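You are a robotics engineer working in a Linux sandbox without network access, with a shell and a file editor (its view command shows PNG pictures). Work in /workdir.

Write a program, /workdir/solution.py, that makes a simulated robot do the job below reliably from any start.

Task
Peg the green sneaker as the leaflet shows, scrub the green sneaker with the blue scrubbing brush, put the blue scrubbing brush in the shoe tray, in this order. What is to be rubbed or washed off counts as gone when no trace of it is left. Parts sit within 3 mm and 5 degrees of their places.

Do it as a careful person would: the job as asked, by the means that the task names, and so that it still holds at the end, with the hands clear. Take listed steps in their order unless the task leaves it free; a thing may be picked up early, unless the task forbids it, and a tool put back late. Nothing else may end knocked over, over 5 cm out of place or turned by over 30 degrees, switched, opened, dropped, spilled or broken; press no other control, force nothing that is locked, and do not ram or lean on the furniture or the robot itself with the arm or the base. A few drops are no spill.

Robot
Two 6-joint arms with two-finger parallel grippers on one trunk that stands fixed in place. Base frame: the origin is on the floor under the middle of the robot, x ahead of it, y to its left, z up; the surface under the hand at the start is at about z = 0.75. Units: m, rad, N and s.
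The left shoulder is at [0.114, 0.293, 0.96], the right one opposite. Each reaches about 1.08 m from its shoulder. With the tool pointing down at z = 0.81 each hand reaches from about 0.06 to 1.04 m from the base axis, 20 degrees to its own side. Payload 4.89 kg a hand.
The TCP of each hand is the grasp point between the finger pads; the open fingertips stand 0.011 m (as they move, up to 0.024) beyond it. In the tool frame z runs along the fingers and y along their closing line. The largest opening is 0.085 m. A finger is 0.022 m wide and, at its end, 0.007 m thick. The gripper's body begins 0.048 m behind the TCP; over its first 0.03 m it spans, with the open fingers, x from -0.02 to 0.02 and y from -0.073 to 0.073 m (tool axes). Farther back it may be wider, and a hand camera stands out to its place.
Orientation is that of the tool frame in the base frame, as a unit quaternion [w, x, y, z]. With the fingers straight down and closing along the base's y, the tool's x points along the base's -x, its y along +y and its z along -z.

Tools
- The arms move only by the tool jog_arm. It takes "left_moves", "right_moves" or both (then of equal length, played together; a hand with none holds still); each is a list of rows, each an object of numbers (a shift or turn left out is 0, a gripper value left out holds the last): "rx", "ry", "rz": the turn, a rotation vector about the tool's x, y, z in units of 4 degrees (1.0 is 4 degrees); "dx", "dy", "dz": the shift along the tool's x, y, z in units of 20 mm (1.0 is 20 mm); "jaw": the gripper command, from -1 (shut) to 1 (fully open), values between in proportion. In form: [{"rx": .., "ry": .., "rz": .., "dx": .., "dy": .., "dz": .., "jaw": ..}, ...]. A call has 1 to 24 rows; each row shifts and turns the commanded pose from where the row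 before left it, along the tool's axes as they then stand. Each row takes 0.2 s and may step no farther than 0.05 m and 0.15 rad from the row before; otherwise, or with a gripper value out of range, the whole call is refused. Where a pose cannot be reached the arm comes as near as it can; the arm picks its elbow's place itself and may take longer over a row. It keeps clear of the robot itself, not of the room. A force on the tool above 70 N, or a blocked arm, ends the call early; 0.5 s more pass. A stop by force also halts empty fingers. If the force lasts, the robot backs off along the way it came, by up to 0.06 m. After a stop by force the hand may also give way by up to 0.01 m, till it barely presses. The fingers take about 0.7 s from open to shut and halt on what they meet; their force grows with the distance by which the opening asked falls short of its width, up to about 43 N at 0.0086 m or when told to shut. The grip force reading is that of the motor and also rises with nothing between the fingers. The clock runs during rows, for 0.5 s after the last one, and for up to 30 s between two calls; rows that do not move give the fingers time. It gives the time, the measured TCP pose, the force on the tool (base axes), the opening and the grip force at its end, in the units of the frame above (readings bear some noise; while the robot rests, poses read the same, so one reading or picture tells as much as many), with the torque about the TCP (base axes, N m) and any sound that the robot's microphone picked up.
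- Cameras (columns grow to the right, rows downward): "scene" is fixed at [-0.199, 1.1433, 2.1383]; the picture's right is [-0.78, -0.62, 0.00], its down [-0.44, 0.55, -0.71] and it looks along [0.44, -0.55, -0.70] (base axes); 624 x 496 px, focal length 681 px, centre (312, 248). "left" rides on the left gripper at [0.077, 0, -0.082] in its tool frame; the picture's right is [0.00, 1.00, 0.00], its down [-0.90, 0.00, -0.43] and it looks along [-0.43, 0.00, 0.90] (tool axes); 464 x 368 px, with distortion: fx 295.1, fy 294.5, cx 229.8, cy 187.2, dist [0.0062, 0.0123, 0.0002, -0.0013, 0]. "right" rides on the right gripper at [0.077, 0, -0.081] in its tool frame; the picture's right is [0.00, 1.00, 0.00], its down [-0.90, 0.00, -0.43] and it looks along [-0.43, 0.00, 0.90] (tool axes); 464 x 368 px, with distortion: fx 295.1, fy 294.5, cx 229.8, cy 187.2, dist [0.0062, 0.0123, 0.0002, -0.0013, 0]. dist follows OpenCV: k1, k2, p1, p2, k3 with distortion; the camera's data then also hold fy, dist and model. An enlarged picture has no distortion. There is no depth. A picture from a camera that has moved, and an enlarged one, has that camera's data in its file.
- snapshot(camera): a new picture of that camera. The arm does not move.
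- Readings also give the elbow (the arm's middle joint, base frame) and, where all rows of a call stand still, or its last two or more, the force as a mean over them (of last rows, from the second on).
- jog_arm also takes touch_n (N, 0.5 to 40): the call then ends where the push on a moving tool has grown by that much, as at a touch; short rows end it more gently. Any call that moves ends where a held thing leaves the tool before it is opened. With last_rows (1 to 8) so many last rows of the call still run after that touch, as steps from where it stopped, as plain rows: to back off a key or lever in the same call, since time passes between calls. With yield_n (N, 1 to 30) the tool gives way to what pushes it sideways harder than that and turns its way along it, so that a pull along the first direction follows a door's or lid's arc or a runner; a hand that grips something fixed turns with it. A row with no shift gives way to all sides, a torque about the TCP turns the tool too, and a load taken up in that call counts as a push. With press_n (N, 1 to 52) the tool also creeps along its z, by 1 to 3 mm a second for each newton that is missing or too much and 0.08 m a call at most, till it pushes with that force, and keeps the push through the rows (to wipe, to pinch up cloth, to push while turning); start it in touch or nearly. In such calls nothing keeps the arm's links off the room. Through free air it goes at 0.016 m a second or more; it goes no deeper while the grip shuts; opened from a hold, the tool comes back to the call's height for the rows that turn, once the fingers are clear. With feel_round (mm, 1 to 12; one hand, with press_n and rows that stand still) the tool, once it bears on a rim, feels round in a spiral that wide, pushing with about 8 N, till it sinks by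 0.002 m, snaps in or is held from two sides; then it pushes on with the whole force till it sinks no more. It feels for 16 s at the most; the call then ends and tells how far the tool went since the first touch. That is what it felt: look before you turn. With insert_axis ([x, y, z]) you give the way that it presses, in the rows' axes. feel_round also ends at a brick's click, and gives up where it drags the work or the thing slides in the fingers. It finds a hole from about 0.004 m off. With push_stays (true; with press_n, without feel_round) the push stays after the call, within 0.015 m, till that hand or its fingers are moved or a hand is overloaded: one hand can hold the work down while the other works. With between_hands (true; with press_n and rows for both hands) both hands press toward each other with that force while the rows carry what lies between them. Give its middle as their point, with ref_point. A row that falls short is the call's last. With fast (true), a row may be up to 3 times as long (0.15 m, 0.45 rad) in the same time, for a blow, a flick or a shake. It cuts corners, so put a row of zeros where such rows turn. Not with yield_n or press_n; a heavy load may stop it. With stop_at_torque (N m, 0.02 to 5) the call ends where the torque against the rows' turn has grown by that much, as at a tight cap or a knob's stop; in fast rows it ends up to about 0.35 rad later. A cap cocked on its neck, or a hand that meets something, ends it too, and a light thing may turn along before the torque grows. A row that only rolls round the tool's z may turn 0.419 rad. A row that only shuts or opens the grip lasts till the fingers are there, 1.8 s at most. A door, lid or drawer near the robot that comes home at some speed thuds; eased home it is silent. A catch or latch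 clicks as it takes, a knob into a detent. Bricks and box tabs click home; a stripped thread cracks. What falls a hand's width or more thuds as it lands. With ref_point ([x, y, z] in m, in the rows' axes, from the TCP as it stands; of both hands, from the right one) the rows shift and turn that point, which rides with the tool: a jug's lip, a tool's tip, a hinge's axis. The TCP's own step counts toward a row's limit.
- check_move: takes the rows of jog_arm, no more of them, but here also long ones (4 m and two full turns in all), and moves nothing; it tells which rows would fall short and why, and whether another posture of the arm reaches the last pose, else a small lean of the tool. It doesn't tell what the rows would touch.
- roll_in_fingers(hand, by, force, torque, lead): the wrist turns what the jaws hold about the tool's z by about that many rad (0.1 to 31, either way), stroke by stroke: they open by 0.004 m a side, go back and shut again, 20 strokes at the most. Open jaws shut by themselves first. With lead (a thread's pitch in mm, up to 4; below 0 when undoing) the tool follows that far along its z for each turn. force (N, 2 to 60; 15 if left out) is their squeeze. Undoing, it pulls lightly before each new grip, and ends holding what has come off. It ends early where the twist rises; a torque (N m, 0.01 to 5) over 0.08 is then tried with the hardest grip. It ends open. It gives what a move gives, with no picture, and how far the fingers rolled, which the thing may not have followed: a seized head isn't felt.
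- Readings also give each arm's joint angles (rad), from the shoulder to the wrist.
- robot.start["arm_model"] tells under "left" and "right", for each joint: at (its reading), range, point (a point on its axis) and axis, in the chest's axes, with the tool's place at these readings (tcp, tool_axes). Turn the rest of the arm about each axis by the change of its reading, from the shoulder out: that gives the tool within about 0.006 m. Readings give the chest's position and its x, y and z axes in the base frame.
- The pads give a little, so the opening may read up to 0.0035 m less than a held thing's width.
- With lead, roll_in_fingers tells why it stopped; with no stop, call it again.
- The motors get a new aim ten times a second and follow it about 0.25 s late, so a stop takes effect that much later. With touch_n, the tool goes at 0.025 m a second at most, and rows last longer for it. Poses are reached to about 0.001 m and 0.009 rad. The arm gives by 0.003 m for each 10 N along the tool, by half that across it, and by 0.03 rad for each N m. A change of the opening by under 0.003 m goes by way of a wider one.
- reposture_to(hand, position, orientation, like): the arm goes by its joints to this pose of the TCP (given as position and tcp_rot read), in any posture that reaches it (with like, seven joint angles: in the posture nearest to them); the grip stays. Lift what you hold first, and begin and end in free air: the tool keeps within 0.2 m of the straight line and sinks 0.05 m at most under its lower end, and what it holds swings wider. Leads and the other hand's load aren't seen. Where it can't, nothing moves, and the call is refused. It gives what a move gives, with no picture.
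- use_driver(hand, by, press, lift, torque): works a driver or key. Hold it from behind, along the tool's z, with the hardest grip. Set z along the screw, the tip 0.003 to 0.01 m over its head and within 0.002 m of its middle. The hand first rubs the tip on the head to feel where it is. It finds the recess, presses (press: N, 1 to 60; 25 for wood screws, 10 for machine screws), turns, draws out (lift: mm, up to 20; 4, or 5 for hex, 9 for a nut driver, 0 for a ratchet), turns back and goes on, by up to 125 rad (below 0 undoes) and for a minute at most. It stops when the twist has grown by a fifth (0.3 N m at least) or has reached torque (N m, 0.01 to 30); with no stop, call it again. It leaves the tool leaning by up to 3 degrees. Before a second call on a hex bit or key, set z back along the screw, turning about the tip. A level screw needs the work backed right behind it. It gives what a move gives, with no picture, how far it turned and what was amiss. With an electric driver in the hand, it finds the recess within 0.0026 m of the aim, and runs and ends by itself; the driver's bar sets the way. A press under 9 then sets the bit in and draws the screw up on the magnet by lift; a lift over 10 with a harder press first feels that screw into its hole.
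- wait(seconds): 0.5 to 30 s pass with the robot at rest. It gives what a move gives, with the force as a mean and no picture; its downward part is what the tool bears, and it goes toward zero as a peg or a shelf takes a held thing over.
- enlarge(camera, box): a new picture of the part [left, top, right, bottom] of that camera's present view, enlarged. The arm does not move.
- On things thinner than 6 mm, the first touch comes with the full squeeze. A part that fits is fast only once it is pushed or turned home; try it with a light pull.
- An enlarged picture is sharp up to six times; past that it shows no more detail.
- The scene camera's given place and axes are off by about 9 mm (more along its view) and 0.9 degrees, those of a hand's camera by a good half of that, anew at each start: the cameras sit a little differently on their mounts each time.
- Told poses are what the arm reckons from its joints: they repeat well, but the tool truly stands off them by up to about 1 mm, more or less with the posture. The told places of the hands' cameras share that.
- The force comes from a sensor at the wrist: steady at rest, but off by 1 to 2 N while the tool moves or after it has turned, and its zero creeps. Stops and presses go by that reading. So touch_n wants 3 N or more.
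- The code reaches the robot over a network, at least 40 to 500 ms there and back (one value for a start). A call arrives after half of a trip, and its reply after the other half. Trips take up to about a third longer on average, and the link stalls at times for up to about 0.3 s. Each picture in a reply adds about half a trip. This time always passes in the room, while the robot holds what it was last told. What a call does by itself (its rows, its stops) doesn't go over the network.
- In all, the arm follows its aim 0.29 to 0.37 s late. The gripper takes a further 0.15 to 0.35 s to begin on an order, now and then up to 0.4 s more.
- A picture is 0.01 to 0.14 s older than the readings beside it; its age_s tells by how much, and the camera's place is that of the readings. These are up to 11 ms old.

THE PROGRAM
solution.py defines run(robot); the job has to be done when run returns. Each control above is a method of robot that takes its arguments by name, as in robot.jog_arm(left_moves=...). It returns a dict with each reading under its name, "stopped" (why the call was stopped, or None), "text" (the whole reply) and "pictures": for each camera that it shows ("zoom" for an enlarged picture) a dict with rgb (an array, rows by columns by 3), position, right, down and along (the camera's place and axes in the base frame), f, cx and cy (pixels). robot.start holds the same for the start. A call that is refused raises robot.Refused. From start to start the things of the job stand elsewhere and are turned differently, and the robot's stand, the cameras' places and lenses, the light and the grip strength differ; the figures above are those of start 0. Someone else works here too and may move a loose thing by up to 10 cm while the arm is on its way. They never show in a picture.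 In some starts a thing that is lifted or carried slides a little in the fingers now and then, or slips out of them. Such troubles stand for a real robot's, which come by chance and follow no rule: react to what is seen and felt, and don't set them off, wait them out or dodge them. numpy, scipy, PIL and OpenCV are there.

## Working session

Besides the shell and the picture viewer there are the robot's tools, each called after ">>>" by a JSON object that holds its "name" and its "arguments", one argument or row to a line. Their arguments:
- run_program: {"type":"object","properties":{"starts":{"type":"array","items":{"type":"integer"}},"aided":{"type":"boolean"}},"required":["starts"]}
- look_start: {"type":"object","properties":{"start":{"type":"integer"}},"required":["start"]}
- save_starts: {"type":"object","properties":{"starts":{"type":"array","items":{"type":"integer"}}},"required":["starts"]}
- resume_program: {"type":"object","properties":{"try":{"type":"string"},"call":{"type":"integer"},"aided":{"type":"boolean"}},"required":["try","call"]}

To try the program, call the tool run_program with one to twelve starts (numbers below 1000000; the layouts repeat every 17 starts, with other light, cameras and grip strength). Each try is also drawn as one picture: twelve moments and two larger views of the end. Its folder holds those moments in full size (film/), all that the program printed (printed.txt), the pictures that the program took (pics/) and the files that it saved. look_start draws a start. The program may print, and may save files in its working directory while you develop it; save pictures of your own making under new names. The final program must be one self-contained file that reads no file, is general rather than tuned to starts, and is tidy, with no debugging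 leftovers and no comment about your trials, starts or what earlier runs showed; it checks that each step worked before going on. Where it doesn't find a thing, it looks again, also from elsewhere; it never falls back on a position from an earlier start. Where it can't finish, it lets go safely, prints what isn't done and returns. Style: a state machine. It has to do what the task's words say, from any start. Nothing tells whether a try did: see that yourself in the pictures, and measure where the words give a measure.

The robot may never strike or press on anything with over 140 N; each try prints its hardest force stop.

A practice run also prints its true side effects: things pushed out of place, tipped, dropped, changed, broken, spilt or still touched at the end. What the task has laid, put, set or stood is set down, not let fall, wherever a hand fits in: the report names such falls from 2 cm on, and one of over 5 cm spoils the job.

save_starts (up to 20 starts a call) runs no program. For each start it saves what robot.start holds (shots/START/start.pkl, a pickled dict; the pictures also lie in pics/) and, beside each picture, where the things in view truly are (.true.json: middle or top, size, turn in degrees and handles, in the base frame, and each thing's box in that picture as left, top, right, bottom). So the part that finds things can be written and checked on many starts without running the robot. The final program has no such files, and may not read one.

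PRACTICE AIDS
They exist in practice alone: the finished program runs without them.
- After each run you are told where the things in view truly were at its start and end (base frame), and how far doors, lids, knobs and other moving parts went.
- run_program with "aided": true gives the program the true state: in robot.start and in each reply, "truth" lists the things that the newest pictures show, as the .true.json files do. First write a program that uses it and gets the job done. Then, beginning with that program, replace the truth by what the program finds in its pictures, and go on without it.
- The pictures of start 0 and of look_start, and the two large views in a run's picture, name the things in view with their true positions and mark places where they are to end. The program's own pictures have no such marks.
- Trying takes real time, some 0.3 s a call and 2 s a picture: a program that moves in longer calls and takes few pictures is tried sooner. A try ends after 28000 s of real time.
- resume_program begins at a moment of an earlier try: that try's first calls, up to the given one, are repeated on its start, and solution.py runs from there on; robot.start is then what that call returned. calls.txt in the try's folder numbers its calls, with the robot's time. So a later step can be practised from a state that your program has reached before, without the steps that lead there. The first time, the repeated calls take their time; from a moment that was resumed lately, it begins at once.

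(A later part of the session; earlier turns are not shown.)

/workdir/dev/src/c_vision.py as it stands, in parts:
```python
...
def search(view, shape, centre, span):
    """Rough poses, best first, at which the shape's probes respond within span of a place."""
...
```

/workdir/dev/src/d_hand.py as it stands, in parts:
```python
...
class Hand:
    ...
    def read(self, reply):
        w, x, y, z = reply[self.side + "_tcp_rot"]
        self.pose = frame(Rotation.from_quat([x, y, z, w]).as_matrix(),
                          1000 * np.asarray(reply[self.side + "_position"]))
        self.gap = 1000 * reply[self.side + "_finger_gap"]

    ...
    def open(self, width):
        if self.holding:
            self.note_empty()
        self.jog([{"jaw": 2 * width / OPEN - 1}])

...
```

View /tmp/m.png

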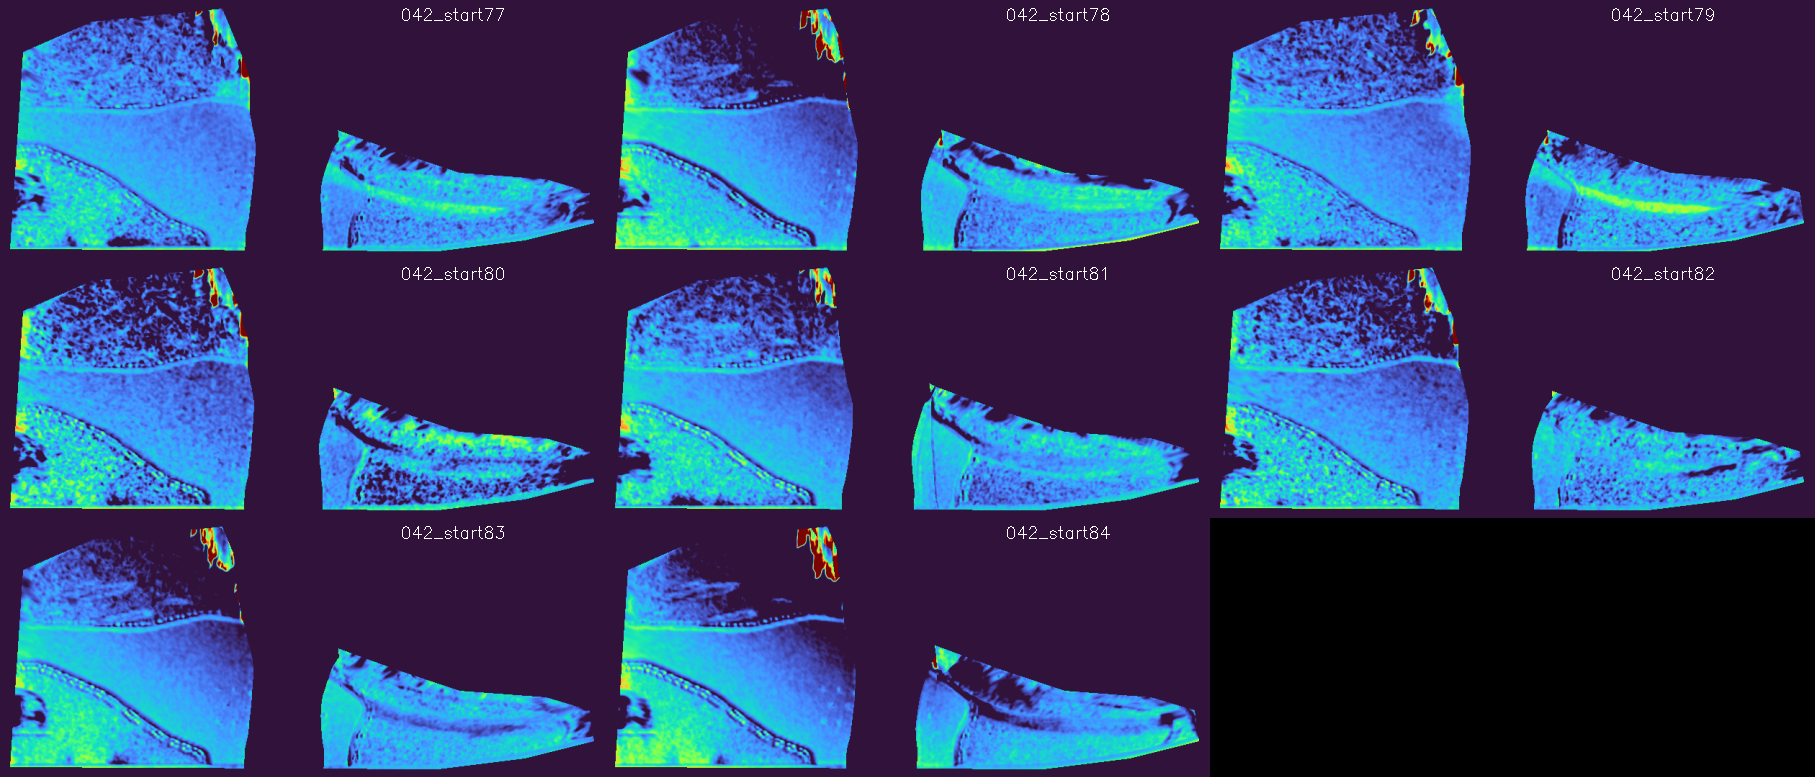

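```bash
cd /workdir/dev; W=210 ./lg 042_start81 19 64; W=210 ./lg 042_start77 21 50
```

```text
 19 27.7 fit CRADLE (615.1 14.6 750.0 | yaw -90.1 tilt 0.2) q 0.91 d [-0.3 0.2 0. 0.2 -0. -0. ]
 19 27.7 fit CRADLE (615.1 14.6 750.0 | yaw -90.1 tilt 0.2) q 0.91 d [-0.3 -3.8 0. 0.2 -0. -0.1]
 19 27.7 fit BAR (609.7 114.1 754.8 | yaw 1.3 tilt 0.2) q 0.13 d [-5.5 -0.5 0.8 -0. -0. 1.3]
 19 27.7 fit BAR (611.0 -32.4 754.2 | yaw 1.7 tilt 0.2) q 0.18 d [-4.1 3.9 0.2 0. -0. 1.7]
 19 27.7 STATE take_bar
 20 30.6 jog l 6 [841.1 171.1 997.8] F [-0.5,0.0,-0.3] M [0.0,-0.06,0.0] gap 0.0851 0.0 
 21 30.6 fit BAR (830.9 117.5 752.7 | yaw 87.4 tilt 0.0) q 0.87 d [-0. -0.4 -1.3 0. -0. -2.6]
 21 30.6 fit BAR (777.1 119.9 752.8 | yaw 87.1 tilt 0.0) q 0.80 d [-0.6 -0.6 -1.2 0. -0. 1.1]
 21 30.6 fit PEG (880.0 49.7 775.9 | yaw -0.2 tilt 0.0) q 1.00 d [ 0.9 1.9 -0.1 -0. 0. -0.2]
 21 30.6 fit PEG (883.1 115.0 776.0 | yaw 2.2 tilt 0.0) q 1.00 d [ 4. -4.8 -0. -0. -0. 2.2]
 21 30.6 fit PEG (885.9 180.2 775.9 | yaw 5.2 tilt 0.0) q 1.00 d [-2.2 -5.6 -0.1 0. -0. 5.2]
 21 30.6 fit PEG (885.9 180.2 775.9 | yaw 5.2 tilt 0.0) q 1.00 d [-2.2 6.4 -0.1 0. -0. 5.2]
 22 33.3 jog l 1 -0.05882352941176472 [841. 171.2 997.3] F [-0.4,0.0,-0.3] M [-0.01,-0.04,0.0] gap 0.0405 0.1 
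 23 37.2 jog l 15 [776.3 120.3 852.8] F [-1.0,4.0,-0.4] M [-0.58,-0.24,-0.04] gap 0.0405 0.1 
 24 37.2 fit BAR (777.0 119.7 753.5 | yaw 87.4 tilt 0.0) q 0.81 d [-0.2 0. 0.8 0. 0. 0.3]
 25 38.9 jog l 2 [776.9 120.3 818.9] F [-1.3,4.2,0.1] M [-0.6,-0.28,-0.05] gap 0.0405 0.1 
 26 41.4 jog l 8 {'touch_n': 5} [776.9 120. 779.2] F [-0.1,0.0,0.3] M [0.0,-0.02,0.0] gap 0.0405 0.1 
 27 42.9 jog l 1 -1.0 [776.9 120.1 779.1] F [0.2,-0.5,0.4] M [0.05,0.04,0.01] gap 0.03 32.8 
 28 44.2 jog l 2 [776.5 120.3 798.9] F [0.7,-0.2,-0.9] M [0.03,0.1,-0.01] gap 0.03 32.6 
 28 44.2 STATE set_bar
 29 46.3 jog l 17 [734.9 79.1 821.7] F [-0.4,-1.4,0.4] M [0.2,-0.04,0.01] gap 0.0 22.1 row 7 (left hand): the held thing left the tool {'stopped in row 7 (left hand)': 'the held thing left the tool; the command
 29 46.3 SETBACK the left hand lost what it held
 30 47.4 jog r 1 [ 430.3 -559.9 1080.3] F [0.4,0.0,-0.4] M [0.01,0.05,0.0] gap 0.0851 0.0 
 31 48.5 jog l 1 [735.2 79.6 821.6] F [0.1,-0.9,0.3] M [0.13,0.02,0.01] gap 0.0 22.3 
 32 49.9 jog l 3 [735.3 79.5 861.6] F [0.4,-1.3,0.0] M [0.19,0.07,0.0] gap 0.0 22.5 
 32 49.9 STATE check_bars
 33 53.0 jog l 11 [ 632.8 14. 1007.7] F [1.3,-4.0,0.0] M [0.57,0.28,0.0] gap 0.0 22.6 
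 34 53.0 fit CRADLE (615.0 14.7 750.1 | yaw -90.0 tilt 0.2) q 0.90 d [-0. -0.1 0.1 0.2 0. 0. ]
 34 53.0 fit CRADLE (615.0 14.7 750.1 | yaw -90.0 tilt 0.2) q 0.90 d [-4. -4.1 0.1 0.2 0. -0. ]
 34 53.0 fit BAR (617.9 117.3 754.2 | yaw 0.2 tilt 0.2) q 0.08 d [ 2.9 2.7 0. -0. -0. 0.3]
 34 53.0 fit BAR (612.9 -35.4 753.7 | yaw -4.2 tilt 0.2) q 0.12 d [-2. 0.9 -0.4 0. 0. -4.2]
 34 53.0 STATE retrieve_bar
 35 55.4 jog l 4 [ 755.7 79. 1007.7] F [0.9,-4.4,0.6] M [0.6,0.21,0.0] gap 0.0 22.4 
 36 55.4 askew 13 1.4s
 37 60.0 jog l 10 [816.8 176.9 982.5] F [-0.6,-0.3,1.2] M [0.09,-0.08,0.01] gap 0.0 22.4 
 38 60.0 fit BAR (831.1 117.3 754.1 | yaw 87.3 tilt 0.9) q 0.88 d [-0.3 1.6 1.9 2. 1.1 -0.4]
 38 60.0 fit BAR (771.7 113.5 753.7 | yaw 90.7 tilt 3.4) q 0.72 d [-0.3 -0.4 1.9 -4. 2. -0.2]
 38 60.0 fit BAR (771.7 113.5 753.7 | yaw 90.7 tilt 3.5) q 0.72 d [-0.2 -0.3 1.7 -3.7 1.8 -0.1]
 38 60.0 fit BAR_ON_EDGE (741.5 121.0 758.6 | yaw 89.9 tilt 3.0) q 0.55 d [ 4. -1.4 -8.2 1.3 -4. 0.8]
 38 60.0 fit BAR_ON_EDGE (741.5 118.5 758.6 | yaw 89.9 tilt 3.0) q 0.56 d [ 7.3 -1.4 -8.3 1.4 -1.4 0.3]
 38 60.0 fit BAR_ON_EDGE (741.4 96.3 758.6 | yaw 90.0 tilt 3.2) q 0.55 d [-28. -0.3 -20.3 9.9 22.7 -2.2]
 38 60.0 fit BAR_ON_EDGE (741.5 112.6 758.6 | yaw 89.9 tilt 3.0) q 0.56 d [ -7.5 -0.5 -17.3 8.9 20.4 -2.1]
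 38 60.0 fit BAR_ON_EDGE (741.5 108.7 758.6 | yaw 89.9 tilt 3.1) q 0.56 d [ -6.8 -0.4 -16.4 9.1 19.9 -2.1]
 39 62.5 jog l 1 0.08235294117647052 [816.7 176.9 982.4] F [-0.4,-0.9,1.0] M [0.18,-0.05,0.01] gap 0.046 0.0 
 40 64.6 jog l 6 [831.3 117.1 839.5] F [0.1,-0.2,0.3] M [0.01,0.0,0.01] gap 0.0464 0.1 
 41 65.9 jog l 2 [832.5 117.2 825.4] F [-3.7,0.9,20.3] M [-0.05,-0.96,0.02] gap 0.0467 1.7 
 42 67.1 jog l 1 [833. 116.6 825.3] F [-7.1,1.9,38.4] M [-0.09,-1.88,0.08] gap 0.0471 3.6 
 42 67.1 SETBACK the left hand can't get where it has to
 43 69.0 jog r 1 [ 430. -559.9 1080.3] F [0.3,0.2,-0.1] M [-0.04,0.03,0.0] gap 0.0851 0.1 
 44 70.1 jog l 1 [833.4 116.7 825.2] F [-6.3,1.6,38.8] M [-0.09,-1.8,0.04] gap 0.0477 3.9 
 45 71.6 jog l 3 [832.4 117.1 841.6] F [-0.2,-0.5,-0.3] M [0.07,-0.03,0.0] gap 0.046 0.1 
 46 72.8 jog l 2 [832.7 117. 866.1] F [-0.1,-0.4,-0.4] M [0.07,-0.01,0.0] gap 0.046 0.0 
 46 72.8 STATE check_bars
 47 76.5 jog l 14 [ 632.5 15.1 1008. ] F [0.6,-3.9,0.1] M [0.54,0.18,0.02] gap 0.046 0.0 
 48 76.5 fit CRADLE (615.1 14.6 750.1 | yaw -90.0 tilt 0.2) q 0.91 d [ 0.1 0.1 0.1 0.2 0. -0. ]
 48 76.5 fit CRADLE (615.1 14.6 750.1 | yaw -90.0 tilt 0.2) q 0.91 d [-3.9 -3.9 0.1 0.2 0. -0. ]
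 48 76.5 fit BAR (609.4 113.1 754.8 | yaw 1.6 tilt 0.2) q 0.14 d [-5.8 -1.5 0.6 -0. -0. 1.6]
 48 76.5 fit BAR (610.7 -37.5 754.6 | yaw -1.7 tilt 0.2) q 0.12 d [-4.3 -1.1 0.5 0. -0. -1.7]
 48 76.5 STATE retrieve_bar
 49 78.9 jog l 4 [ 755.5 78.6 1008. ] F [1.2,-4.7,-0.2] M [0.66,0.25,0.0] gap 0.046 0.1 
 50 78.9 askew 12 1.5s
 51 83.7 jog l 10 [817.1 177.4 981.9] F [-0.5,-0.7,1.0] M [0.15,-0.05,0.01] gap 0.046 0.1 
 52 83.7 fit BAR (831.6 117.1 754.1 | yaw 87.3 tilt 0.4) q 0.86 d [-0.6 1.6 2.8 1.1 1.2 -0.6]
 52 83.7 fit BAR_ON_EDGE (741.1 101.7 759.6 | yaw 90.1 tilt 4.2) q 0.59 d [ 6.1 -3.7 -28.2 4.7 -3.4 0.7]
 52 83.7 fit BAR (772.0 113.4 753.5 | yaw 90.4 tilt 2.2) q 0.74 d [-0.4 -0.3 2.3 -2.7 1.4 -0.7]
 52 83.7 fit BAR (772.0 113.4 753.5 | yaw 90.4 tilt 2.2) q 0.74 d [-0.3 -0.4 2. -2.6 1.1 -0.6]
 52 83.7 fit BAR_ON_EDGE (741.1 110.1 759.5 | yaw 90.1 tilt 4.1) q 0.59 d [-13.5 -0.5 -30.3 10.9 23.5 -2.5]
 52 83.7 fit BAR_ON_EDGE (743.2 9.1 746.0 | yaw 90.0 tilt 5.9) q 0.52 d [ 1.7 -0. -25. 2.2 -2. -0. ]
 52 83.7 fit BAR_ON_EDGE (741.1 96.5 759.5 | yaw 90.1 tilt 4.1) q 0.58 d [ -7.6 0. -28.9 11.8 22.5 -2.3]
 52 83.7 fit BAR_ON_EDGE (741.1 101.6 759.3 | yaw 90.1 tilt 4.0) q 0.59 d [15.1 0.2 -2. 11.6 0.1 0.2]
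 53 85.5 jog l 1 0.08235294117647052 [817. 177.6 982.2] F [-0.2,-0.6,0.6] M [0.11,-0.04,-0.01] gap 0.046 0.1 
 54 87.5 jog l 6 [771.1 134.9 840. ] F [0.1,0.1,0.0] M [-0.01,0.0,0.0] gap 0.0464 0.0 
 55 88.8 jog l 2 [771.7 135.3 814. ] F [0.4,-0.6,0.2] M [0.09,0.04,0.0] gap 0.046 0.0 
 56 91.3 jog l 8 {'touch_n': 5} [771. 135.7 778.4] F [0.2,-0.7,-0.2] M [0.1,0.04,0.01] gap 0.046 0.1 
 57 93.4 jog l 1 -1.0 [771. 135.8 778.7] F [-0.3,-0.5,0.0] M [0.08,0.02,0.0] gap 0.03 32.7 
 58 99.1 jog l 24 [602.2 59.8 808.1] F [1.7,-4.2,-0.6] M [0.62,0.36,0.05] gap 0.03 33.0 
 59 101.6 jog l 10 {'touch_n': 3.5} [602.9 59.7 782.5] F [0.1,0.0,-1.3] M [-0.01,0.01,0.0] gap 0.03 33.2 row 9 (left touch 
 60 103.1 jog l 1 0.03529411764705892 [602.9 59.7 782.6] F [-0.5,0.0,-0.7] M [0.0,-0.09,0.0] gap 0.0441 0.0 
 61 104.8 jog l 4 [602.9 59.8 832.3] F [0.3,0.2,-0.6] M [-0.03,0.03,-0.02] gap 0.0441 0.1 
 61 104.8 STATE take_bar
 62 106.7 jog l 5 [647.4 59.6 982.4] F [0.1,0.7,-0.4] M [-0.11,0.02,0.0] gap 0.0441 0.1 
 63 106.7 fit BAR (625.7 59.9 754.5 | yaw -0.4 tilt 0.0) q 0.92 d [ 0.6 0.3 0.5 -0. -0. -0.3]
 63 106.7 fit BAR (625.7 59.9 754.5 | yaw -0.4 tilt 0.0) q 0.92 d [ 0.6 0.3 0.5 -0. -0. -0.4]
 64 108.8 jog l 1 -0.05882352941176472 [647.5 59.6 982.4] F [0.3,0.1,-0.6] M [-0.02,0.04,0.0] gap 0.0401 0.0 
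 21 31.8 fit CRADLE (550.6 167.1 749.6 | yaw -89.9 tilt 0.1) q 0.91 d [-0.5 0.1 -0.4 0.1 0. -0. ]
 21 31.8 fit CRADLE (550.6 167.1 749.6 | yaw -89.9 tilt 0.1) q 0.91 d [-0.5 -3.9 -0.4 0.1 0. 0.1]
 21 31.8 fit BAR (546.2 261.8 755.4 | yaw -1.4 tilt 0.1) q 0.25 d [-4.2 -5.3 1.8 0. -0. -1.5]
 21 31.8 fit BAR (550.3 115.3 753.0 | yaw -2.7 tilt 0.1) q 0.22 d [-0.4 -0.8 -0.6 -0. 0. -2.9]
 21 31.8 STATE take_bar
 22 34.7 jog l 7 [842.5 170.6 997.8] F [-0.1,-0.3,0.1] M [0.03,-0.02,-0.02] gap 0.0852 0.1 
 23 34.7 fit BAR (795.1 270.4 753.8 | yaw 90.5 tilt 0.0) q 0.87 d [-0.1 -0.6 -0.2 0. 0. 2.5]
 23 34.7 fit BAR (726.4 246.5 753.9 | yaw 94.1 tilt 0.0) q 0.78 d [ 0.1 0.6 -0.1 -0. -0. 0.1]
 23 34.7 fit PEG (847.4 271.1 776.1 | yaw 1.2 tilt 0.0) q 0.94 d [4. 3.5 0.1 0. 0. 1.2]
 23 34.7 fit PEG (848.0 206.0 775.9 | yaw -1.9 tilt 0.0) q 0.94 d [ 1.6 4.4 -0.1 0. -0. -1.9]
 23 34.7 fit PEG (846.6 336.1 776.2 | yaw 0.3 tilt 0.0) q 0.99 d [ 6.1 5.5 0.2 -0. 0. 0.3]
 23 34.7 fit PEG (846.6 336.1 776.2 | yaw 2.1 tilt 0.0) q 0.97 d [-2.9 2.6 0.2 -0. 0. 2.1]
 23 34.7 fit PEG (737.4 119.2 776.0 | yaw 0.2 tilt 0.0) q 0.59 d [-7. -4.4 0. 0. 0. 0.2]
 24 37.3 jog l 1 -0.05882352941176472 [842.5 170.7 996.7] F [-0.2,-0.3,0.1] M [0.04,-0.02,0.01] gap 0.0404 0.0 
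 25 41.0 jog l 14 [726.8 246.5 853.4] F [0.6,-1.1,1.7] M [0.15,0.08,0.06] gap 0.0404 0.1 
 26 41.0 fit BAR (726.5 246.1 754.1 | yaw 94.1 tilt 0.0) q 0.79 d [-0.5 -0. 0.3 0. -0. -0. ]
 27 42.6 jog l 2 [726.3 246. 818.6] F [0.5,-1.1,2.0] M [0.15,0.08,0.08] gap 0.0404 0.1 
 28 45.0 jog l 8 {'touch_n': 5} [726.3 246. 778.5] F [0.1,0.1,0.2] M [-0.02,0.02,-0.01] gap 0.0404 0.1 
 29 46.5 jog l 1 -1.0 [726.2 246. 778.6] F [0.0,0.4,0.2] M [-0.05,0.0,0.0] gap 0.03 29.5 
 30 48.0 jog l 3 [725.9 246. 798.8] F [0.1,0.5,-2.0] M [-0.07,0.03,-0.07] gap 0.03 29.8 
 30 48.0 STATE set_bar
 31 51.9 jog l 16 [567. 125.6 821.3] F [-0.4,1.0,-2.2] M [-0.14,-0.09,-0.09] gap 0.0 20.5 row 16 (left hand): the held thing left the tool {'stopped in row 16 (left hand)': 'the held thing left the tool; the co
 31 51.9 SETBACK the left hand lost what it held
 32 53.0 jog r 1 [ 430.2 -560.5 1079.6] F [-0.2,0.2,0.5] M [-0.04,-0.02,0.02] gap 0.0852 0.1 
 33 54.0 jog l 1 [567.2 126.3 821.5] F [-0.5,0.7,-1.8] M [-0.1,-0.08,-0.08] gap 0.0 20.0 
 34 55.5 jog l 3 [567.6 126.5 861.7] F [-0.1,1.5,-2.9] M [-0.2,-0.05,-0.11] gap 0.0 20.8 
 34 55.5 STATE check_bars
 35 57.2 jog l 4 [ 568.7 166.8 1007.7] F [-0.7,0.9,-2.1] M [-0.13,-0.09,-0.09] gap 0.0 20.7 
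 36 57.2 fit CRADLE (550.6 166.8 749.5 | yaw -89.9 tilt 0.1) q 0.84 d [ 0.3 0. -0.5 0.1 0.1 -0. ]
 36 57.2 fit CRADLE (550.6 166.8 749.5 | yaw -89.9 tilt 0.1) q 0.84 d [ 0.3 -4. -0.5 0.1 0.1 0.1]
 36 57.2 fit BAR (544.5 266.1 753.6 | yaw 3.7 tilt 0.1) q 0.14 d [-5.9 -0.7 -0.1 0. -0. 3.5]
 36 57.2 fit BAR (549.2 120.1 751.3 | yaw 0.6 tilt 0.1) q 0.33 d [-1.6 4.3 -2.1 0. 0. 0.5]
 36 57.2 STATE retrieve_bar
 37 59.0 jog l 2 [ 588.4 125. 1007.2] F [-0.6,1.4,-2.2] M [-0.19,-0.05,-0.08] gap 0.0 21.1 
 38 59.0 askew 7 1.4s
 39 63.5 jog l 10 [ 596.4 217.6 1003.7] F [-0.3,0.6,-0.7] M [-0.11,-0.08,-0.05] gap 0.0 20.4 
 40 63.5 fit BAR (611.6 158.0 774.3 | yaw 151.1 tilt 1.8) q 0.89 d [ 0.3 0.2 1.5 -1. -0.6 0.1]
 40 63.5 fit BAR (611.6 158.0 774.3 | yaw 151.1 tilt 1.8) q 0.89 d [ 0.2 0.2 1.2 -0.9 -0.4 0.1]
 40 63.5 fit BAR (611.6 158.0 774.3 | yaw 151.1 tilt 1.8) q 0.89 d [ 0.1 0.1 1. -0.9 -0.3 0. ]
 40 63.5 fit BAR (611.6 158.0 774.3 | yaw 151.1 tilt 1.8) q 0.89 d [ 0. 0.1 0.7 -0.8 -0.1 -0. ]
 40 63.5 fit BAR_ON_EDGE (671.7 228.1 774.9 | yaw 89.4 tilt 21.2) q 0.45 d [-18.6 -21.4 -30.4 9.9 -2.3 2.8]
 40 63.5 fit BAR_ON_EDGE (607.7 150.4 780.9 | yaw 151.1 tilt 22.6) q 0.67 d [-16.5 -4.3 -8.7 4.4 -0.9 0.6]
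 40 63.5 fit BAR_ON_EDGE (617.4 168.5 776.4 | yaw 151.1 tilt 52.6) q 0.75 d [ -0.1 -15.7 20. -49. -1.7 -0.6]
 41 65.8 jog l 1 0.08235294117647052 [ 596.4 217.7 1003.6] F [-0.3,0.8,-0.8] M [-0.15,-0.08,-0.05] gap 0.046 0.1 
 42 68.6 jog l 10 [612.7 158.2 859.2] F [-0.3,1.0,-1.2] M [-0.12,-0.07,-0.06] gap 0.046 0.0 
 43 69.9 jog l 2 [612.5 158.2 834.2] F [-0.1,1.3,-1.2] M [-0.19,-0.03,-0.07] gap 0.046 0.0 
 44 72.1 jog l 7 {'touch_n': 5} [612.4 158.1 799.6] F [-0.3,0.3,0.0] M [-0.03,-0.04,0.02] gap 0.046 0.0 
 45 74.5 jog l 1 -1.0 [612.4 158.2 799.5] F [-0.6,0.3,0.0] M [-0.01,-0.06,0.0] gap 0.03 29.3 
 46 77.7 jog l 12 [560.7 212.3 808.6] F [-0.1,0.4,-1.5] M [-0.04,-0.02,0.0] gap 0.03 30.1 
 47 80.3 jog l 10 {'touch_n': 3.5} [560.3 212.2 780.3] F [-0.1,-0.2,-1.5] M [0.04,-0.02,-0.03] gap 0.03 29.6 row 9 (left touch 
 48 81.9 jog l 1 0.03529411764705892 [560.4 212.1 780.5] F [0.3,-0.2,-0.4] M [0.02,0.04,-0.03] gap 0.0444 0.1 
 49 83.6 jog l 4 [561.1 212.1 830.3] F [-0.3,-0.5,-1.0] M [0.06,-0.06,-0.04] gap 0.0444 0.0 
 49 83.6 STATE take_bar
 50 85.2 jog l 4 [582.3 212. 981.6] F [0.0,-0.4,-0.9] M [0.06,0.01,-0.04] gap 0.0444 0.0 
```

```bash
cd /workdir/dev; cat tr.py; python - <<'E'
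import glob,re,numpy as np
for d in sorted(glob.glob('/workdir/runs/0[2-4]*')):
    try: L=open(d+'/log.txt').read().splitlines()
    except: continue
    if not L or 'STATE survey' not in L[0]: continue
    out=[]
    for name,until in (('sneaker','lay_sneaker'),('brush','hand_over'),('tray','END'),('cradle','END')):
        ps=[]
        for l in L:
            if 'STATE '+until in l: break
            m=re.search(name+r' \[(-?\d+), (-?\d+), (-?\d+)\]',l)
            if m and 'snapshot' in l: ps.append([int(l.split()[0]),*map(int,m.groups())])
        if ps:
            ps=np.array(ps); dd=np.linalg.norm(ps[:,1:3]-ps[0,1:3],axis=1)
            if dd.max()>6: out.append('%s %.0f at %d'%(name,dd.max(),ps[np.argmax(dd>6),0]))
    print(d.split('/')[-1],out)
E
```

```text
import sys,glob,pickle,numpy as np
run=sys.argv[1]; a=int(sys.argv[2]); b=int(sys.argv[3]); last={}
for f in sorted(glob.glob('/workdir/runs/%s/v*.pkl'%run)):
    n=int(f[-8:-4])
    if a<=n<=b:
        T=pickle.load(open(f,'rb'))['truth']; print(n,'; '.join('%s %s %s/%s'%(x['name'].split()[-1],' '.join(str(round(1000*c)) for c in x['centre']),round(x.get('yaw')),x.get('tilt')) for x in T if x['name'].split()[-1] in sys.argv[4:]))
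021_start38 []
021_start43 []
021_start45 []
021_start53 []
022_start38 []
022_start43 []
022_start45 []
022_start53 []
023_start28 []
023_start36 []
023_start43 []
023_start45 []
024_start28 []
024_start36 []
024_start43 ['tray 30 at 124']
024_start45 []
029_start20 []
029_start23 ['tray 90 at 224', 'cradle 125 at 224']
029_start36 []
029_start43 []
036_start49 []
036_start57 []
036_start61 []
036_start62 []
038_start57 []
038_start62 []
038_start70 []
038_start72 []
039_start43 []
039_start45 ['tray 17 at 83']
039_start68 []
039_start69 []
039_start71 []
039_start73 []
039_start75 []
039_start76 []
042_start77 []
042_start78 []
042_start79 []
042_start80 []
042_start81 []
042_start82 []
042_start83 []
042_start84 []
```

```bash
cd /workdir/dev; cat src/b_shapes.py src/c_vision.py
```

```text
# ---------------------------------------------------------------- what the things look like

# A tint weighs the square roots of red, green and blue so that an edge of the thing reads about 1.
GREEN, RED, BLUE = (-8, 8, 0), (5, -5, 0), (-4, 0, 4)
YELLOW, PALE_BLUE = (1.5, 3, -4.5), (-2, 0, 5)
LIGHT, DARK = (2, 2, 2), (-2.5, -1.5, -0.5)

# lines: edges on the surface, with the tint on their left as seen from above;
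# bodies: convex parts whose outline shows; probes: pairs of points, the first richer in the tint;
# base: the height at which it lies; cell, yaws: the search's grid; step: the edges' sampling;
# need: the share of edges that must be found; plain: points of one colour; slack: how far a fit may
# leave its start, as shifts and turns in the thing's axes. A thing's origin is under its middle.
Shape = namedtuple("Shape", "lines bodies probes base cell yaws step need plain slack",
                   defaults=[None, (30, 30, 1, 0.3, 0.3, 15)])


def dot_probes(x, y, z, radius, tint):
    return [((x, y, z), tuple(point), tint) for point in ring(x, y, z, radius, 4)[:4]]


def side_probes(lines, margin, step):
    probes = []
    for line, tint in lines:
        path = resample(line, step)
        for a, b in zip(path, path[1:]):
            middle = np.r_[(a + b)[:2] / 2, 10 * np.round((a + b)[2] / 20)]
            left = np.cross((0, 0, 1), b - a) * margin / norm((b - a)[:2])
            probes.append((middle + left, middle - left, tint))
    return probes


def rim_lines(length, width, z):
    """The straight parts of a tray's outer edge."""
    x, y = length / 2, width / 2
    return [(np.array(line) * (side, side, 1), LIGHT) for side in (1, -1)
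            for line in ([(18 - x, -y, z), (x - 18, -y, z)], [(x, 18 - y, z), (x, y - 18, z)])]


# The cradle: x runs from heel to toe, y away from the fence.
SOCKETS = {"heel": (-163.0, -22.8), "toe": (163.7, -55.0), "lace": (4.4, 44.8)}
SOCKET_TOP = 23.0
FENCE = box((-133.7, 133.7), (-99.7, -90.5), (4.5, 59))
CRADLE = Shape(
    lines=rim_lines(390.3, 230.7, 22.3) + [(ring(x, y, SOCKET_TOP, 5.8), DARK) for x, y in SOCKETS.values()] * 2,
    bodies=[(FENCE, BLUE)],
    probes=[((x, -96, 55), (x, -96 + side, 55), BLUE) for x in (-125, -60, 60, 125) for side in (-45, 45)]
    + [((x, -96, 55), (1.3 * x, -96, 55), BLUE) for x in (-128, 128, -122, 122)]
    + side_probes(rim_lines(390, 230, 20), 7, 70),
    base=TABLE, cell=4, yaws=np.arange(-180, 180, 3), step=4, need=0.52)

# A bar lies along x and has a hole near each end.
BAR = Shape(
    lines=[(ring(x, 0, 18.4, 3.5), DARK) for x in (-55, 55)] * 4,
    bodies=[(box((-83, 83), (-15, 15), (0, 18)), DARK)],
    probes=[probe for x in (-55, 55) for probe in dot_probes(x, 0, 18, 9, DARK)] * 2
    + [((x, 0, 18), (x, side, 18), DARK) for x in (-70, -20, 20, 70) for side in (-24, 24)],
    base=TABLE + 4, cell=1.5, yaws=np.arange(0, 180, 2), step=6, need=0.6,
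    plain=box((-75, -68, *range(-42, 43, 7), 68, 75), (-9, 0, 9), (18,)),
    slack=(30, 30, 4, 0.3, 0.3, 15))
BAR_ON_EDGE = Shape(
    lines=[], bodies=[(box((-83, 83), (-9, 9), (0, 30)), DARK)],
    probes=[((x, 0, 30), (x, side, 30), DARK) for x in range(-72, 73, 36) for side in (-26, 26)]
    + [((x, 0, 30), (1.3 * x, 0, 30), DARK) for x in (-76, 76)] * 2,
    base=TABLE + 4, cell=2.5, yaws=np.arange(0, 180, 3), step=4, need=0.75,
    plain=box(range(-66, 67, 6), (0,), (30,)))

# A peg's frame is at its shoulder, over the pin.
PEG_BODY = np.concatenate([ring(0, 0, z, radius, 24) for z, radius in ((1, 10.8), (67.5, 10.8), (70.5, 9))])
PEG = Shape(
    lines=[], bodies=[(PEG_BODY, YELLOW)],
    probes=[((0, 0, z), tuple(point), YELLOW) for z in (5, 35, 65) for point in ring(0, 0, z, 22, 4)[:4]]
    + [((0, 0, 65), (0, 0, 110), YELLOW), ((0, 0, 5), (0, 0, -45), YELLOW)] * 2,
    base=TABLE + 26, cell=3, yaws=[0], step=3, need=0.85)

PEG_LYING_DOWN = shift(35, 0, 11) @ turn(y=-90)   # its pin points along x
LYING_PEG = Shape(
    lines=[], bodies=[(apply(PEG_LYING_DOWN, PEG_BODY), YELLOW)],
    probes=[((x, 0, 20), (x, side, 20), YELLOW) for x in (-25, 0, 25) for side in (-19, 19)]
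    + [((x, 0, 20), (1.6 * x, 0, 20), YELLOW) for x in (-28, 28)],
    base=TABLE + 2, cell=3, yaws=np.arange(0, 180, 10), step=3, need=0.6)

# The sneaker lies on its side: x runs to the toe, y from the sole to the collar.
SNEAKER_LINES = [
    ([(129.3, -62.7, 88), (119.3, -65.3, 95), (104.3, -68.7, 102), (79.3, -72.9, 107.5), (50, -75.3, 109),
      (19, -75.3, 104), (-21, -75.3, 92), (-61, -75.3, 84), (-101, -75.3, 80), (-121, -75.3, 74.5),
      (-136, -75.3, 66)], RED),
    ([(-139, -52, 61), (-121, -52.3, 72), (-101, -52.2, 77), (-51, -52.1, 83)], GREEN),
    ([(-54.7, -45.5, 84.5), (-88.2, -20.7, 82), (-100.7, -13.9, 80.5), (-120.7, -4.9, 73.5),
      (-136.7, -2.8, 61.5)], GREEN),
    ([(-136, 12, 58), (-121, 12.5, 71), (-101, 10.6, 79), (-75.7, 10.9, 84), (-45.7, 17.5, 85),
      (-28.7, 13.6, 83.5), (-0.7, -3.6, 89), (17.6, -16.2, 95.5), (25.2, -25.5, 99.5), (21.4, -49.5, 101)], GREEN),
    ([(25, -52.5, 102), (59, -52.4, 106), (84.3, -48.9, 103.5), (104.3, -45.8, 98.5), (119.3, -42.4, 91)], GREEN),
    ([(-61.8, 77.5, 89), (-63.2, 68.9, 89.5), (-85.9, 62, 87.5), (-106.1, 52.4, 80.5)], GREEN)]
SNEAKER_OUTLINE = [(x, y, 65) for x, y in ((-146, -78), (-139, 57), (-45, 82), (-22, 73), (-22, 45), (35, 7),
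                                           (142, -32), (148, -60), (70, -82), (-146, -78))]
SNEAKER = Shape(
    lines=SNEAKER_LINES, bodies=[],
    probes=side_probes(SNEAKER_LINES[1:], 7, 35)
    + [((x, y, 80), (-40, -8, 80), GREEN) for x, y in ((-50, 35), (-55, 60), (-75, 50))],
    base=TABLE + 4, cell=3, yaws=np.arange(-180, 180, 3), step=3, need=0.55)
# Lines over its panels, clear of the scuffs, on which suds show; each with a line of the same colour
# that they don't reach, and by how much the two may differ when the panel is clean.
BARE_GREEN, BARE_CREAM = [(-74, 32, 86), (-58, 50, 89)], [(-105, 0, 79), (-80, 2, 84)]
PANELS = {
    "forefoot": ([(29, -36, 102), (60, -41, 104), (90, -40, 100), (26, -47, 102), (55, -48, 105), (80, -46, 103),
                  (105, -42, 97), (126, -36, 86), (126, -30, 84), (119, -25, 86), (70, -24, 98), (38, -19, 98)],
                 BARE_GREEN, 0.06),
    "side": ([(-66, -22, 86), (-52, -15, 88), (-49, -2, 88), (-38, -1, 89)], BARE_CREAM, 0.012),
    "heel": ([(-100, -46, 78), (-120, -46, 73), (-134, -47, 65), (-115, -41, 75), (-76, -41, 83), (-92, -31, 81),
              (-120, -30, 74), (-135, -30, 65), (-134, -21, 66), (-105, -23, 79)], BARE_GREEN, 0.06),
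    "groove": ([(-54, -49.5, 83), (-100, -49.5, 77), (-120, -49.5, 72), (-132, -49, 65)], BARE_GREEN, 0.06),
    "collar": ([(-104, 16, 78), (-118, 16, 73), (-128, 17, 65), (-127, 31, 66), (-112, 43, 77), (-84, 42, 86),
                (-84, 36, 86), (-112, 36, 77), (-122, 28, 71), (-115, 20, 75), (-82, 23, 84)], BARE_GREEN, 0.06)}

# The brush lies with its bristles up or down; x runs from the head to the tail.
BRUSH_SIDE = np.array([(-117.5, 0, 8), (-113, 12, 8), (-99, 22, 7), (-79, 24.5, 5), (-60, 20.3, 4), (-45, 11.3, 5),
                       (-20, 8.3, 6), (10, 9.6, 6), (40, 11, 6), (90, 7.6, 6), (112.5, 7.5, 6), (118, 0, 7)])
BRUSH_HEAD = -79.0
FLIP = shift(z=30) @ turn(x=180)


def brush_shape(side, tint, need):
    lines = [(side[::-1], tint), (side * (1, -1, 1), tint)]
    height = 10 * round(side[6, 2] / 10)
    probes = [((x, 0, height), (x, y, height), BLUE) for x in (-25, 15, 55) for y in (-20, 20)]
    return Shape(lines=lines, bodies=[], probes=probes + side_probes(lines, 6, 35),
                 base=TABLE, cell=3, yaws=np.arange(-180, 180, 3), step=3, need=need)


BRUSH_UP = brush_shape(BRUSH_SIDE, PALE_BLUE, 0.68)
BRUSH_DOWN = brush_shape(np.c_[BRUSH_SIDE[:, :2], (29, 28, 27, 25, 23) + (24,) * 7], (-6, 0, 6), 0.6)

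TRAY = Shape(
    lines=rim_lines(341, 211, 12.5), bodies=[], probes=side_probes(rim_lines(341, 211, 12.5), 8, 45),
    base=TABLE, cell=4, yaws=np.arange(0, 180, 3), step=6, need=0.55)


# ---------------------------------------------------------------- seeing

ASKEW = (30, 30, 15, 20, 15, 15)   # the slack of a fit to a thing that has fallen


def camera_pose(picture):
    axes = np.column_stack([picture[key] for key in ("right", "down", "along")])
    return frame(Rotation.from_matrix(axes).as_matrix(), 1000 * np.asarray(picture["position"]))


def finger_outlines(gap):
    """Convex bodies in the tool frame that cover the fingers and their links."""
    half = gap / 2
    tip = np.interp(gap, (0, 45, 85), (24, 21, 10))
    finger = np.r_[box((-12, 12), (half - 1, half + 9), (tip,)),
                   box((-14, 14), (half - 1, half + 20), (tip - 42,))]
    links = np.r_[box((-16, 16), (half - 1, half + 34), (tip - 42,)), box((-21, 21), (0, 70), (-55,))]
    return [body * (1, side, 1) for body in (finger, links) for side in (1, -1)]


class View:
    """One picture of a hand camera, with what the fingers hide marked as unseen."""

    def __init__(self, picture, correction, mount, gap):
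        self.told = camera_pose(picture)
        self.pose = self.told @ correction
        self.tool = self.told @ inv(mount)
        self.rgb = picture["rgb"]
        self.matrix = np.array([[picture["f"], 0, picture["cx"] - 0.5],
                                [0, picture.get("fy", picture["f"]), picture["cy"] - 0.5], [0, 0, 1]])
        self.dist = np.asarray(picture.get("dist", np.zeros(5)), float)
        self.free = np.full(self.rgb.shape[:2], 255, np.uint8)
        for body in finger_outlines(gap):
            pixels = self.project(apply(self.tool, body))
            cv2.fillConvexPoly(self.free, cv2.convexHull(pixels.astype(np.int32)), 0)
        self.image = cv2.GaussianBlur(np.sqrt(self.rgb.astype(np.float32) / 255), (0, 0), 0.7)
        self.image[self.free == 0] = np.nan

    def depth(self, points):
        return np.maximum((points - self.pose[:3, 3]) @ self.pose[:3, 2], 5.0)

    def project(self, points):
        flat = (points - self.pose[:3, 3]) @ self.pose[:3, :2] / self.depth(points)[..., None]
        x, y = flat[..., 0], flat[..., 1]
        k1, k2, p1, p2 = self.dist[:4]
        r = np.minimum(x * x + y * y, 1.5)
        gain = 1 + k1 * r + k2 * r * r
        flat = np.stack([x * gain + 2 * p1 * x * y + p2 * (r + 2 * x * x),
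                         y * gain + 2 * p2 * x * y + p1 * (r + 2 * y * y)], -1)
        return flat * np.diag(self.matrix)[:2] + self.matrix[:2, 2]

    def sample(self, pixels):
        """Colours at a 2-D array of pixels; NaN where nothing is seen."""
        return cv2.remap(self.image, pixels.astype(np.float32), None, cv2.INTER_LINEAR,
                         borderValue=(np.nan,) * 3)

    def colours(self, pose, points):
        return self.sample(self.project(apply(pose, points))[None])[0]


def calibrate(views):
    """The camera's true pose on its mount, from the features that pairs of views share."""
    sift = cv2.SIFT_create(contrastThreshold=0.015, enable_precise_upscale=True)
    rays, marks = [], []
    for view in views:
        grey = cv2.createCLAHE(2.0, (4, 4)).apply(cv2.cvtColor(view.rgb, cv2.COLOR_RGB2GRAY))
        keys, mark = sift.detectAndCompute(grey, cv2.erode(view.free, np.ones((15, 15))))
        flat = cv2.undistortPoints(np.array([[key.pt] for key in keys]), view.matrix, view.dist)
        rays.append(np.c_[flat[:, 0], np.ones(len(keys))])
        marks.append(np.sqrt(mark / mark.sum(1, keepdims=True)))
    pairs = []
    for i, j in itertools.combinations(range(len(views)), 2):
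        gap = np.sqrt(np.maximum(2 - 2 * marks[i] @ marks[j].T, 0))
        best, (first, second) = gap.argmin(1), np.sort(gap, 1)[:, :2].T
        good = np.flatnonzero((first < 0.8 * second) & (gap.argmin(0)[best] == np.arange(len(best))))
        pairs += [np.r_[i, j, rays[i][k], rays[j][best[k]]] for k in good]
    pairs = np.array(pairs)
    told = np.array([view.told for view in views])

    def misses(step, pairs):
        """By how many pixels each pair of rays fails to meet, and how far off it does."""
        one, two = (told @ twist(step))[pairs[:, :2].astype(int).T]
        a = np.einsum("nij,nj->ni", one[:, :3, :3], pairs[:, 2:5] / norm(pairs[:, 2:5], axis=1)[:, None])
        b = np.einsum("nij,nj->ni", two[:, :3, :3], pairs[:, 5:8] / norm(pairs[:, 5:8], axis=1)[:, None])
        base, normal = two[:, :3, 3] - one[:, :3, 3], np.cross(a, b)
        spread = np.hypot(norm(np.cross(base, a), axis=1), norm(np.cross(base, b), axis=1))
        reach = (np.cross(base, b) * normal).sum(1) / ((normal ** 2).sum(1) + 1e-12)
        return views[0].matrix[0, 0] * (base * normal).sum(1) / (spread + 1e-9), reach

    step = np.zeros(6)
    for limit, scale in ((15, 3), (4, 1), (1.5, 0.4)):
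        miss, reach = misses(step, pairs)
        kept = pairs[(abs(miss) < limit) & (reach > 150) & (reach < 650)]
        _, group, size = np.unique(kept[:, :2] @ (100, 1), return_inverse=True, return_counts=True)
        weight = np.sqrt(np.minimum(1, 60 / size[group]))
        step = least_squares(
            lambda s: np.r_[weight * np.arcsinh(misses(s, kept)[0] / scale), s / (8, 8, 8, 1, 1, 1)], step).x
    return twist(step), len(kept)


def edge_samples(view, shape, pose):
    """Points on the shape's edges, the picture's directions across them, and their tints."""
    paths = [(resample(line, shape.step), tint) for line, tint in shape.lines]
    for body, tint in shape.bodies:
        hull = cv2.convexHull(view.project(apply(pose, body)).astype(np.float32),
                              clockwise=True, returnPoints=False)[:, 0]
        paths.append((resample(body[np.r_[hull, hull[0]]], shape.step), tint))
    points = np.concatenate([(path[1:] + path[:-1]) / 2 for path, _ in paths])
    along = np.concatenate([np.diff(view.project(apply(pose, path)), axis=0) for path, _ in paths])
    tints = np.concatenate([np.tile(tint, (len(path) - 1, 1)) for path, tint in paths])
    return points, along[:, ::-1] * (1, -1) / (norm(along, axis=1)[:, None] + 1e-9), tints


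def find_edges(view, shape, pose, reach):
    """For each sample in view: its point, normal, edge pixel, edge strength and pixels per mm."""
    points, normals, tints = edge_samples(view, shape, pose)
    pixels = view.project(apply(pose, points))
    scale = view.matrix[0, 0] / view.depth(apply(pose, points))
    span = np.maximum(reach * scale, 2.0)[:, None]
    width = np.maximum(0.7 * scale, 1.5)[:, None]
    offsets = span * np.linspace(-1, 1, 41)
    before, after = (view.sample(pixels[:, None] + (offsets + side)[..., None] * normals[:, None])
                     for side in (-width, width))
    rise = np.einsum("nmc,nc->nm", after - before, tints)
    seen = np.isfinite(rise[:, 20])
    rise = np.fmax(rise, 0)
    near = (rise * np.exp(-0.7 * (offsets / span) ** 2)).argmax(1)
    peak = np.where(abs(np.arange(41) - near[:, None]) <= 1.5 * width / span * 20, rise, 0)
    strength = peak.max(1)
    peak = np.maximum(peak - 0.75 * strength[:, None], 0) + 1e-12
    found = pixels + normals * ((peak * offsets).sum(1) / peak.sum(1))[:, None]
    return [column[seen] for column in (points, normals, found, strength, scale)]


def fit(views, shape, start, slack=None, reach=6.0, in_view=0.4, pivot=shift()):
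    """Refine a pose on the edges. Returns it and the share of edges that bear it out."""
    def moved(step):
        return start @ pivot @ twist(step) @ inv(pivot)

    def errors(step, edges):
        pose = moved(step)
        return np.concatenate([((view.project(apply(pose, points)) - found) * normals).sum(1)
                               / np.maximum(0.5 * scale, 0.7)
                               for view, (points, normals, found, _, scale) in zip(views, edges)])

    step = np.zeros(6)
    for span in np.geomspace(reach, 2.0, 8):
        edges = [find_edges(view, shape, moved(step), span) for view in views]
        strength = np.concatenate([edge[3] for edge in edges])
        if len(strength) < 12:
            return start, 0.0
        for _ in range(3):
            error = errors(step, edges)
            slope = np.column_stack([errors(step + nudge, edges) - error for nudge in 0.01 * np.eye(6)]) / 0.01
            weight = np.clip(2 * strength - 0.3, 0, 1) / (1 + (error / (0.5 * span)) ** 2) ** 2
            prior = 4 / np.square(slack or shape.slack)
            step = step - np.linalg.solve(slope.T @ (weight[:, None] * slope) + np.diag(prior),
                                          slope.T @ (weight * error) + prior * step)
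    pose = moved(step)
    total = sum(len(edge_samples(view, shape, pose)[0]) for view in views)
    borne = (strength > 0.25) & (abs(errors(step, edges)) < 2.0)
    return pose, borne.sum() / max(len(borne), in_view * total)


def search(view, shape, centre, span):
    """Rough poses, best first, at which the shape's probes respond within span of a place."""
    cell = shape.cell
    places = np.array([probe[:2] for probe in shape.probes], float)
    size = 2 * int(span / cell) + 1
    rim = int(norm(places[..., :2], axis=2).max() / cell) + 2
    axis = cell * (np.arange(size + 2 * rim) - size // 2 - rim)
    layers = {}

    def layer(place, tint):
        key = (round(place[2]), tint)
        if key not in layers:
            grid = np.stack(np.meshgrid(axis, axis, [place[2]], indexing="ij"), -1)[:, :, 0]
            layers[key] = view.sample(view.project(grid + (*centre[:2, 3], shape.base))) @ np.float32(tint)
        i, j = rim + np.round(place[:2] / cell).astype(int)
        return layers[key][i:i + size, j:j + size]

    best, best_yaw = np.zeros((2, size, size), np.float32)
    for yaw in shape.yaws:
        score = sum(np.minimum(np.fmax(layer(inner, probe[2]) - layer(outer, probe[2]), 0), 0.7)
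                    for (inner, outer), probe in zip(apply(turn(z=yaw), places), shape.probes))
        best_yaw[score > best] = yaw
        best = np.maximum(best, score)
    best = cv2.GaussianBlur(best, (0, 0), 0.7)
    around = cv2.dilate(best, np.ones((2 * int(8 / cell) + 1,) * 2))
    peaks = np.argwhere((best == around) & (best > 0.25 * len(places)))
    for i, j in sorted(peaks.tolist(), key=lambda peak: -best[tuple(peak)]):
        pose = shift(*centre[:2, 3] + axis[[rim + i, rim + j]], shape.base) @ turn(z=best_yaw[i, j])
        if is_plain(view, shape, pose):
            yield pose


def is_plain(view, shape, pose):
    """Whether the part of a thing that has no marks shows none."""
    if shape.plain is None:
        return True
    colours = view.colours(pose, shape.plain)
    colours = colours[np.isfinite(colours[:, 0])]
    return len(colours) > 10 and np.percentile(abs(colours - np.median(colours, 0)).max(1), 85) < 0.06


def detect(view, shape, centre, span, count=4):
    """The poses of all things of a shape that the view shows near a place, best first."""
    found = []
    roughs = [level(centre, shape.base), *itertools.islice(search(view, shape, centre, span), count)]
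    fits = [fit([view], shape, rough, reach=shape.cell + 5, in_view=0.8) for rough in roughs]
    for pose, share in sorted(fits, key=lambda entry: -entry[1]):
        if share >= shape.need and is_plain(view, shape, pose) and all(apart(pose, other) > 20 for other in found):
            found.append(pose)
    return found


def detect_askew(view, shapes, centre, span):
    """Shapes and rough poses of things that may lie propped on others, best first."""
    found = []
    for shape, lift in itertools.product(shapes, (0, 10, 20, 32)):
        for rough in itertools.islice(search(view, shape._replace(base=shape.base + lift), centre, span), 3):
            pose, share = fit([view], shape, rough, ASKEW, shape.cell + 6, 0.8)
            if share >= 0.75 * shape.need and is_plain(view, shape, pose):
                found.append((share, shape, pose))
    return [entry[1:] for entry in sorted(found, key=lambda entry: -entry[0])]


def pin_contrast(views, peg):
    """How much the place of a lying peg's pin differs from what is beside it."""
    pin, beside = (box((41, 45, 49), y, (13,)) for y in ((-3, -1.5, 0, 1.5, 3), (-12, -10, 10, 12)))
    return np.nansum([abs(view.colours(peg, pin) - np.median(view.colours(peg, beside), 0)).mean()
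                      for view in views])


def bristles_up(views, brush):
    """Whether the brush's head shows white rather than the blue of its handle."""
    head, handle = (np.nanmedian([view.colours(brush, box(x, (-3, 0, 3), (12,))) @ BLUE for view in views])
                    for x in (range(-95, -62, 4), range(-20, 60, 10)))
    return head < 0.6 * handle


def suds_left(views, sneaker):
    """For each panel, how bluish it is at its worst, as a share of its limit; a glint shows in one view only."""
    def blueness(line):
        colours = np.array([view.colours(sneaker, resample(line, 0.5)) for view in views])
        blue = np.fmin.reduce(colours[..., 2] / colours[..., 1])
        return np.convolve(blue[np.isfinite(blue)], np.full(10, 0.1), "valid")

    return {name: (blueness(line).max() - np.median(blueness(bare))) / limit
            for name, (line, bare, limit) in PANELS.items()}
```

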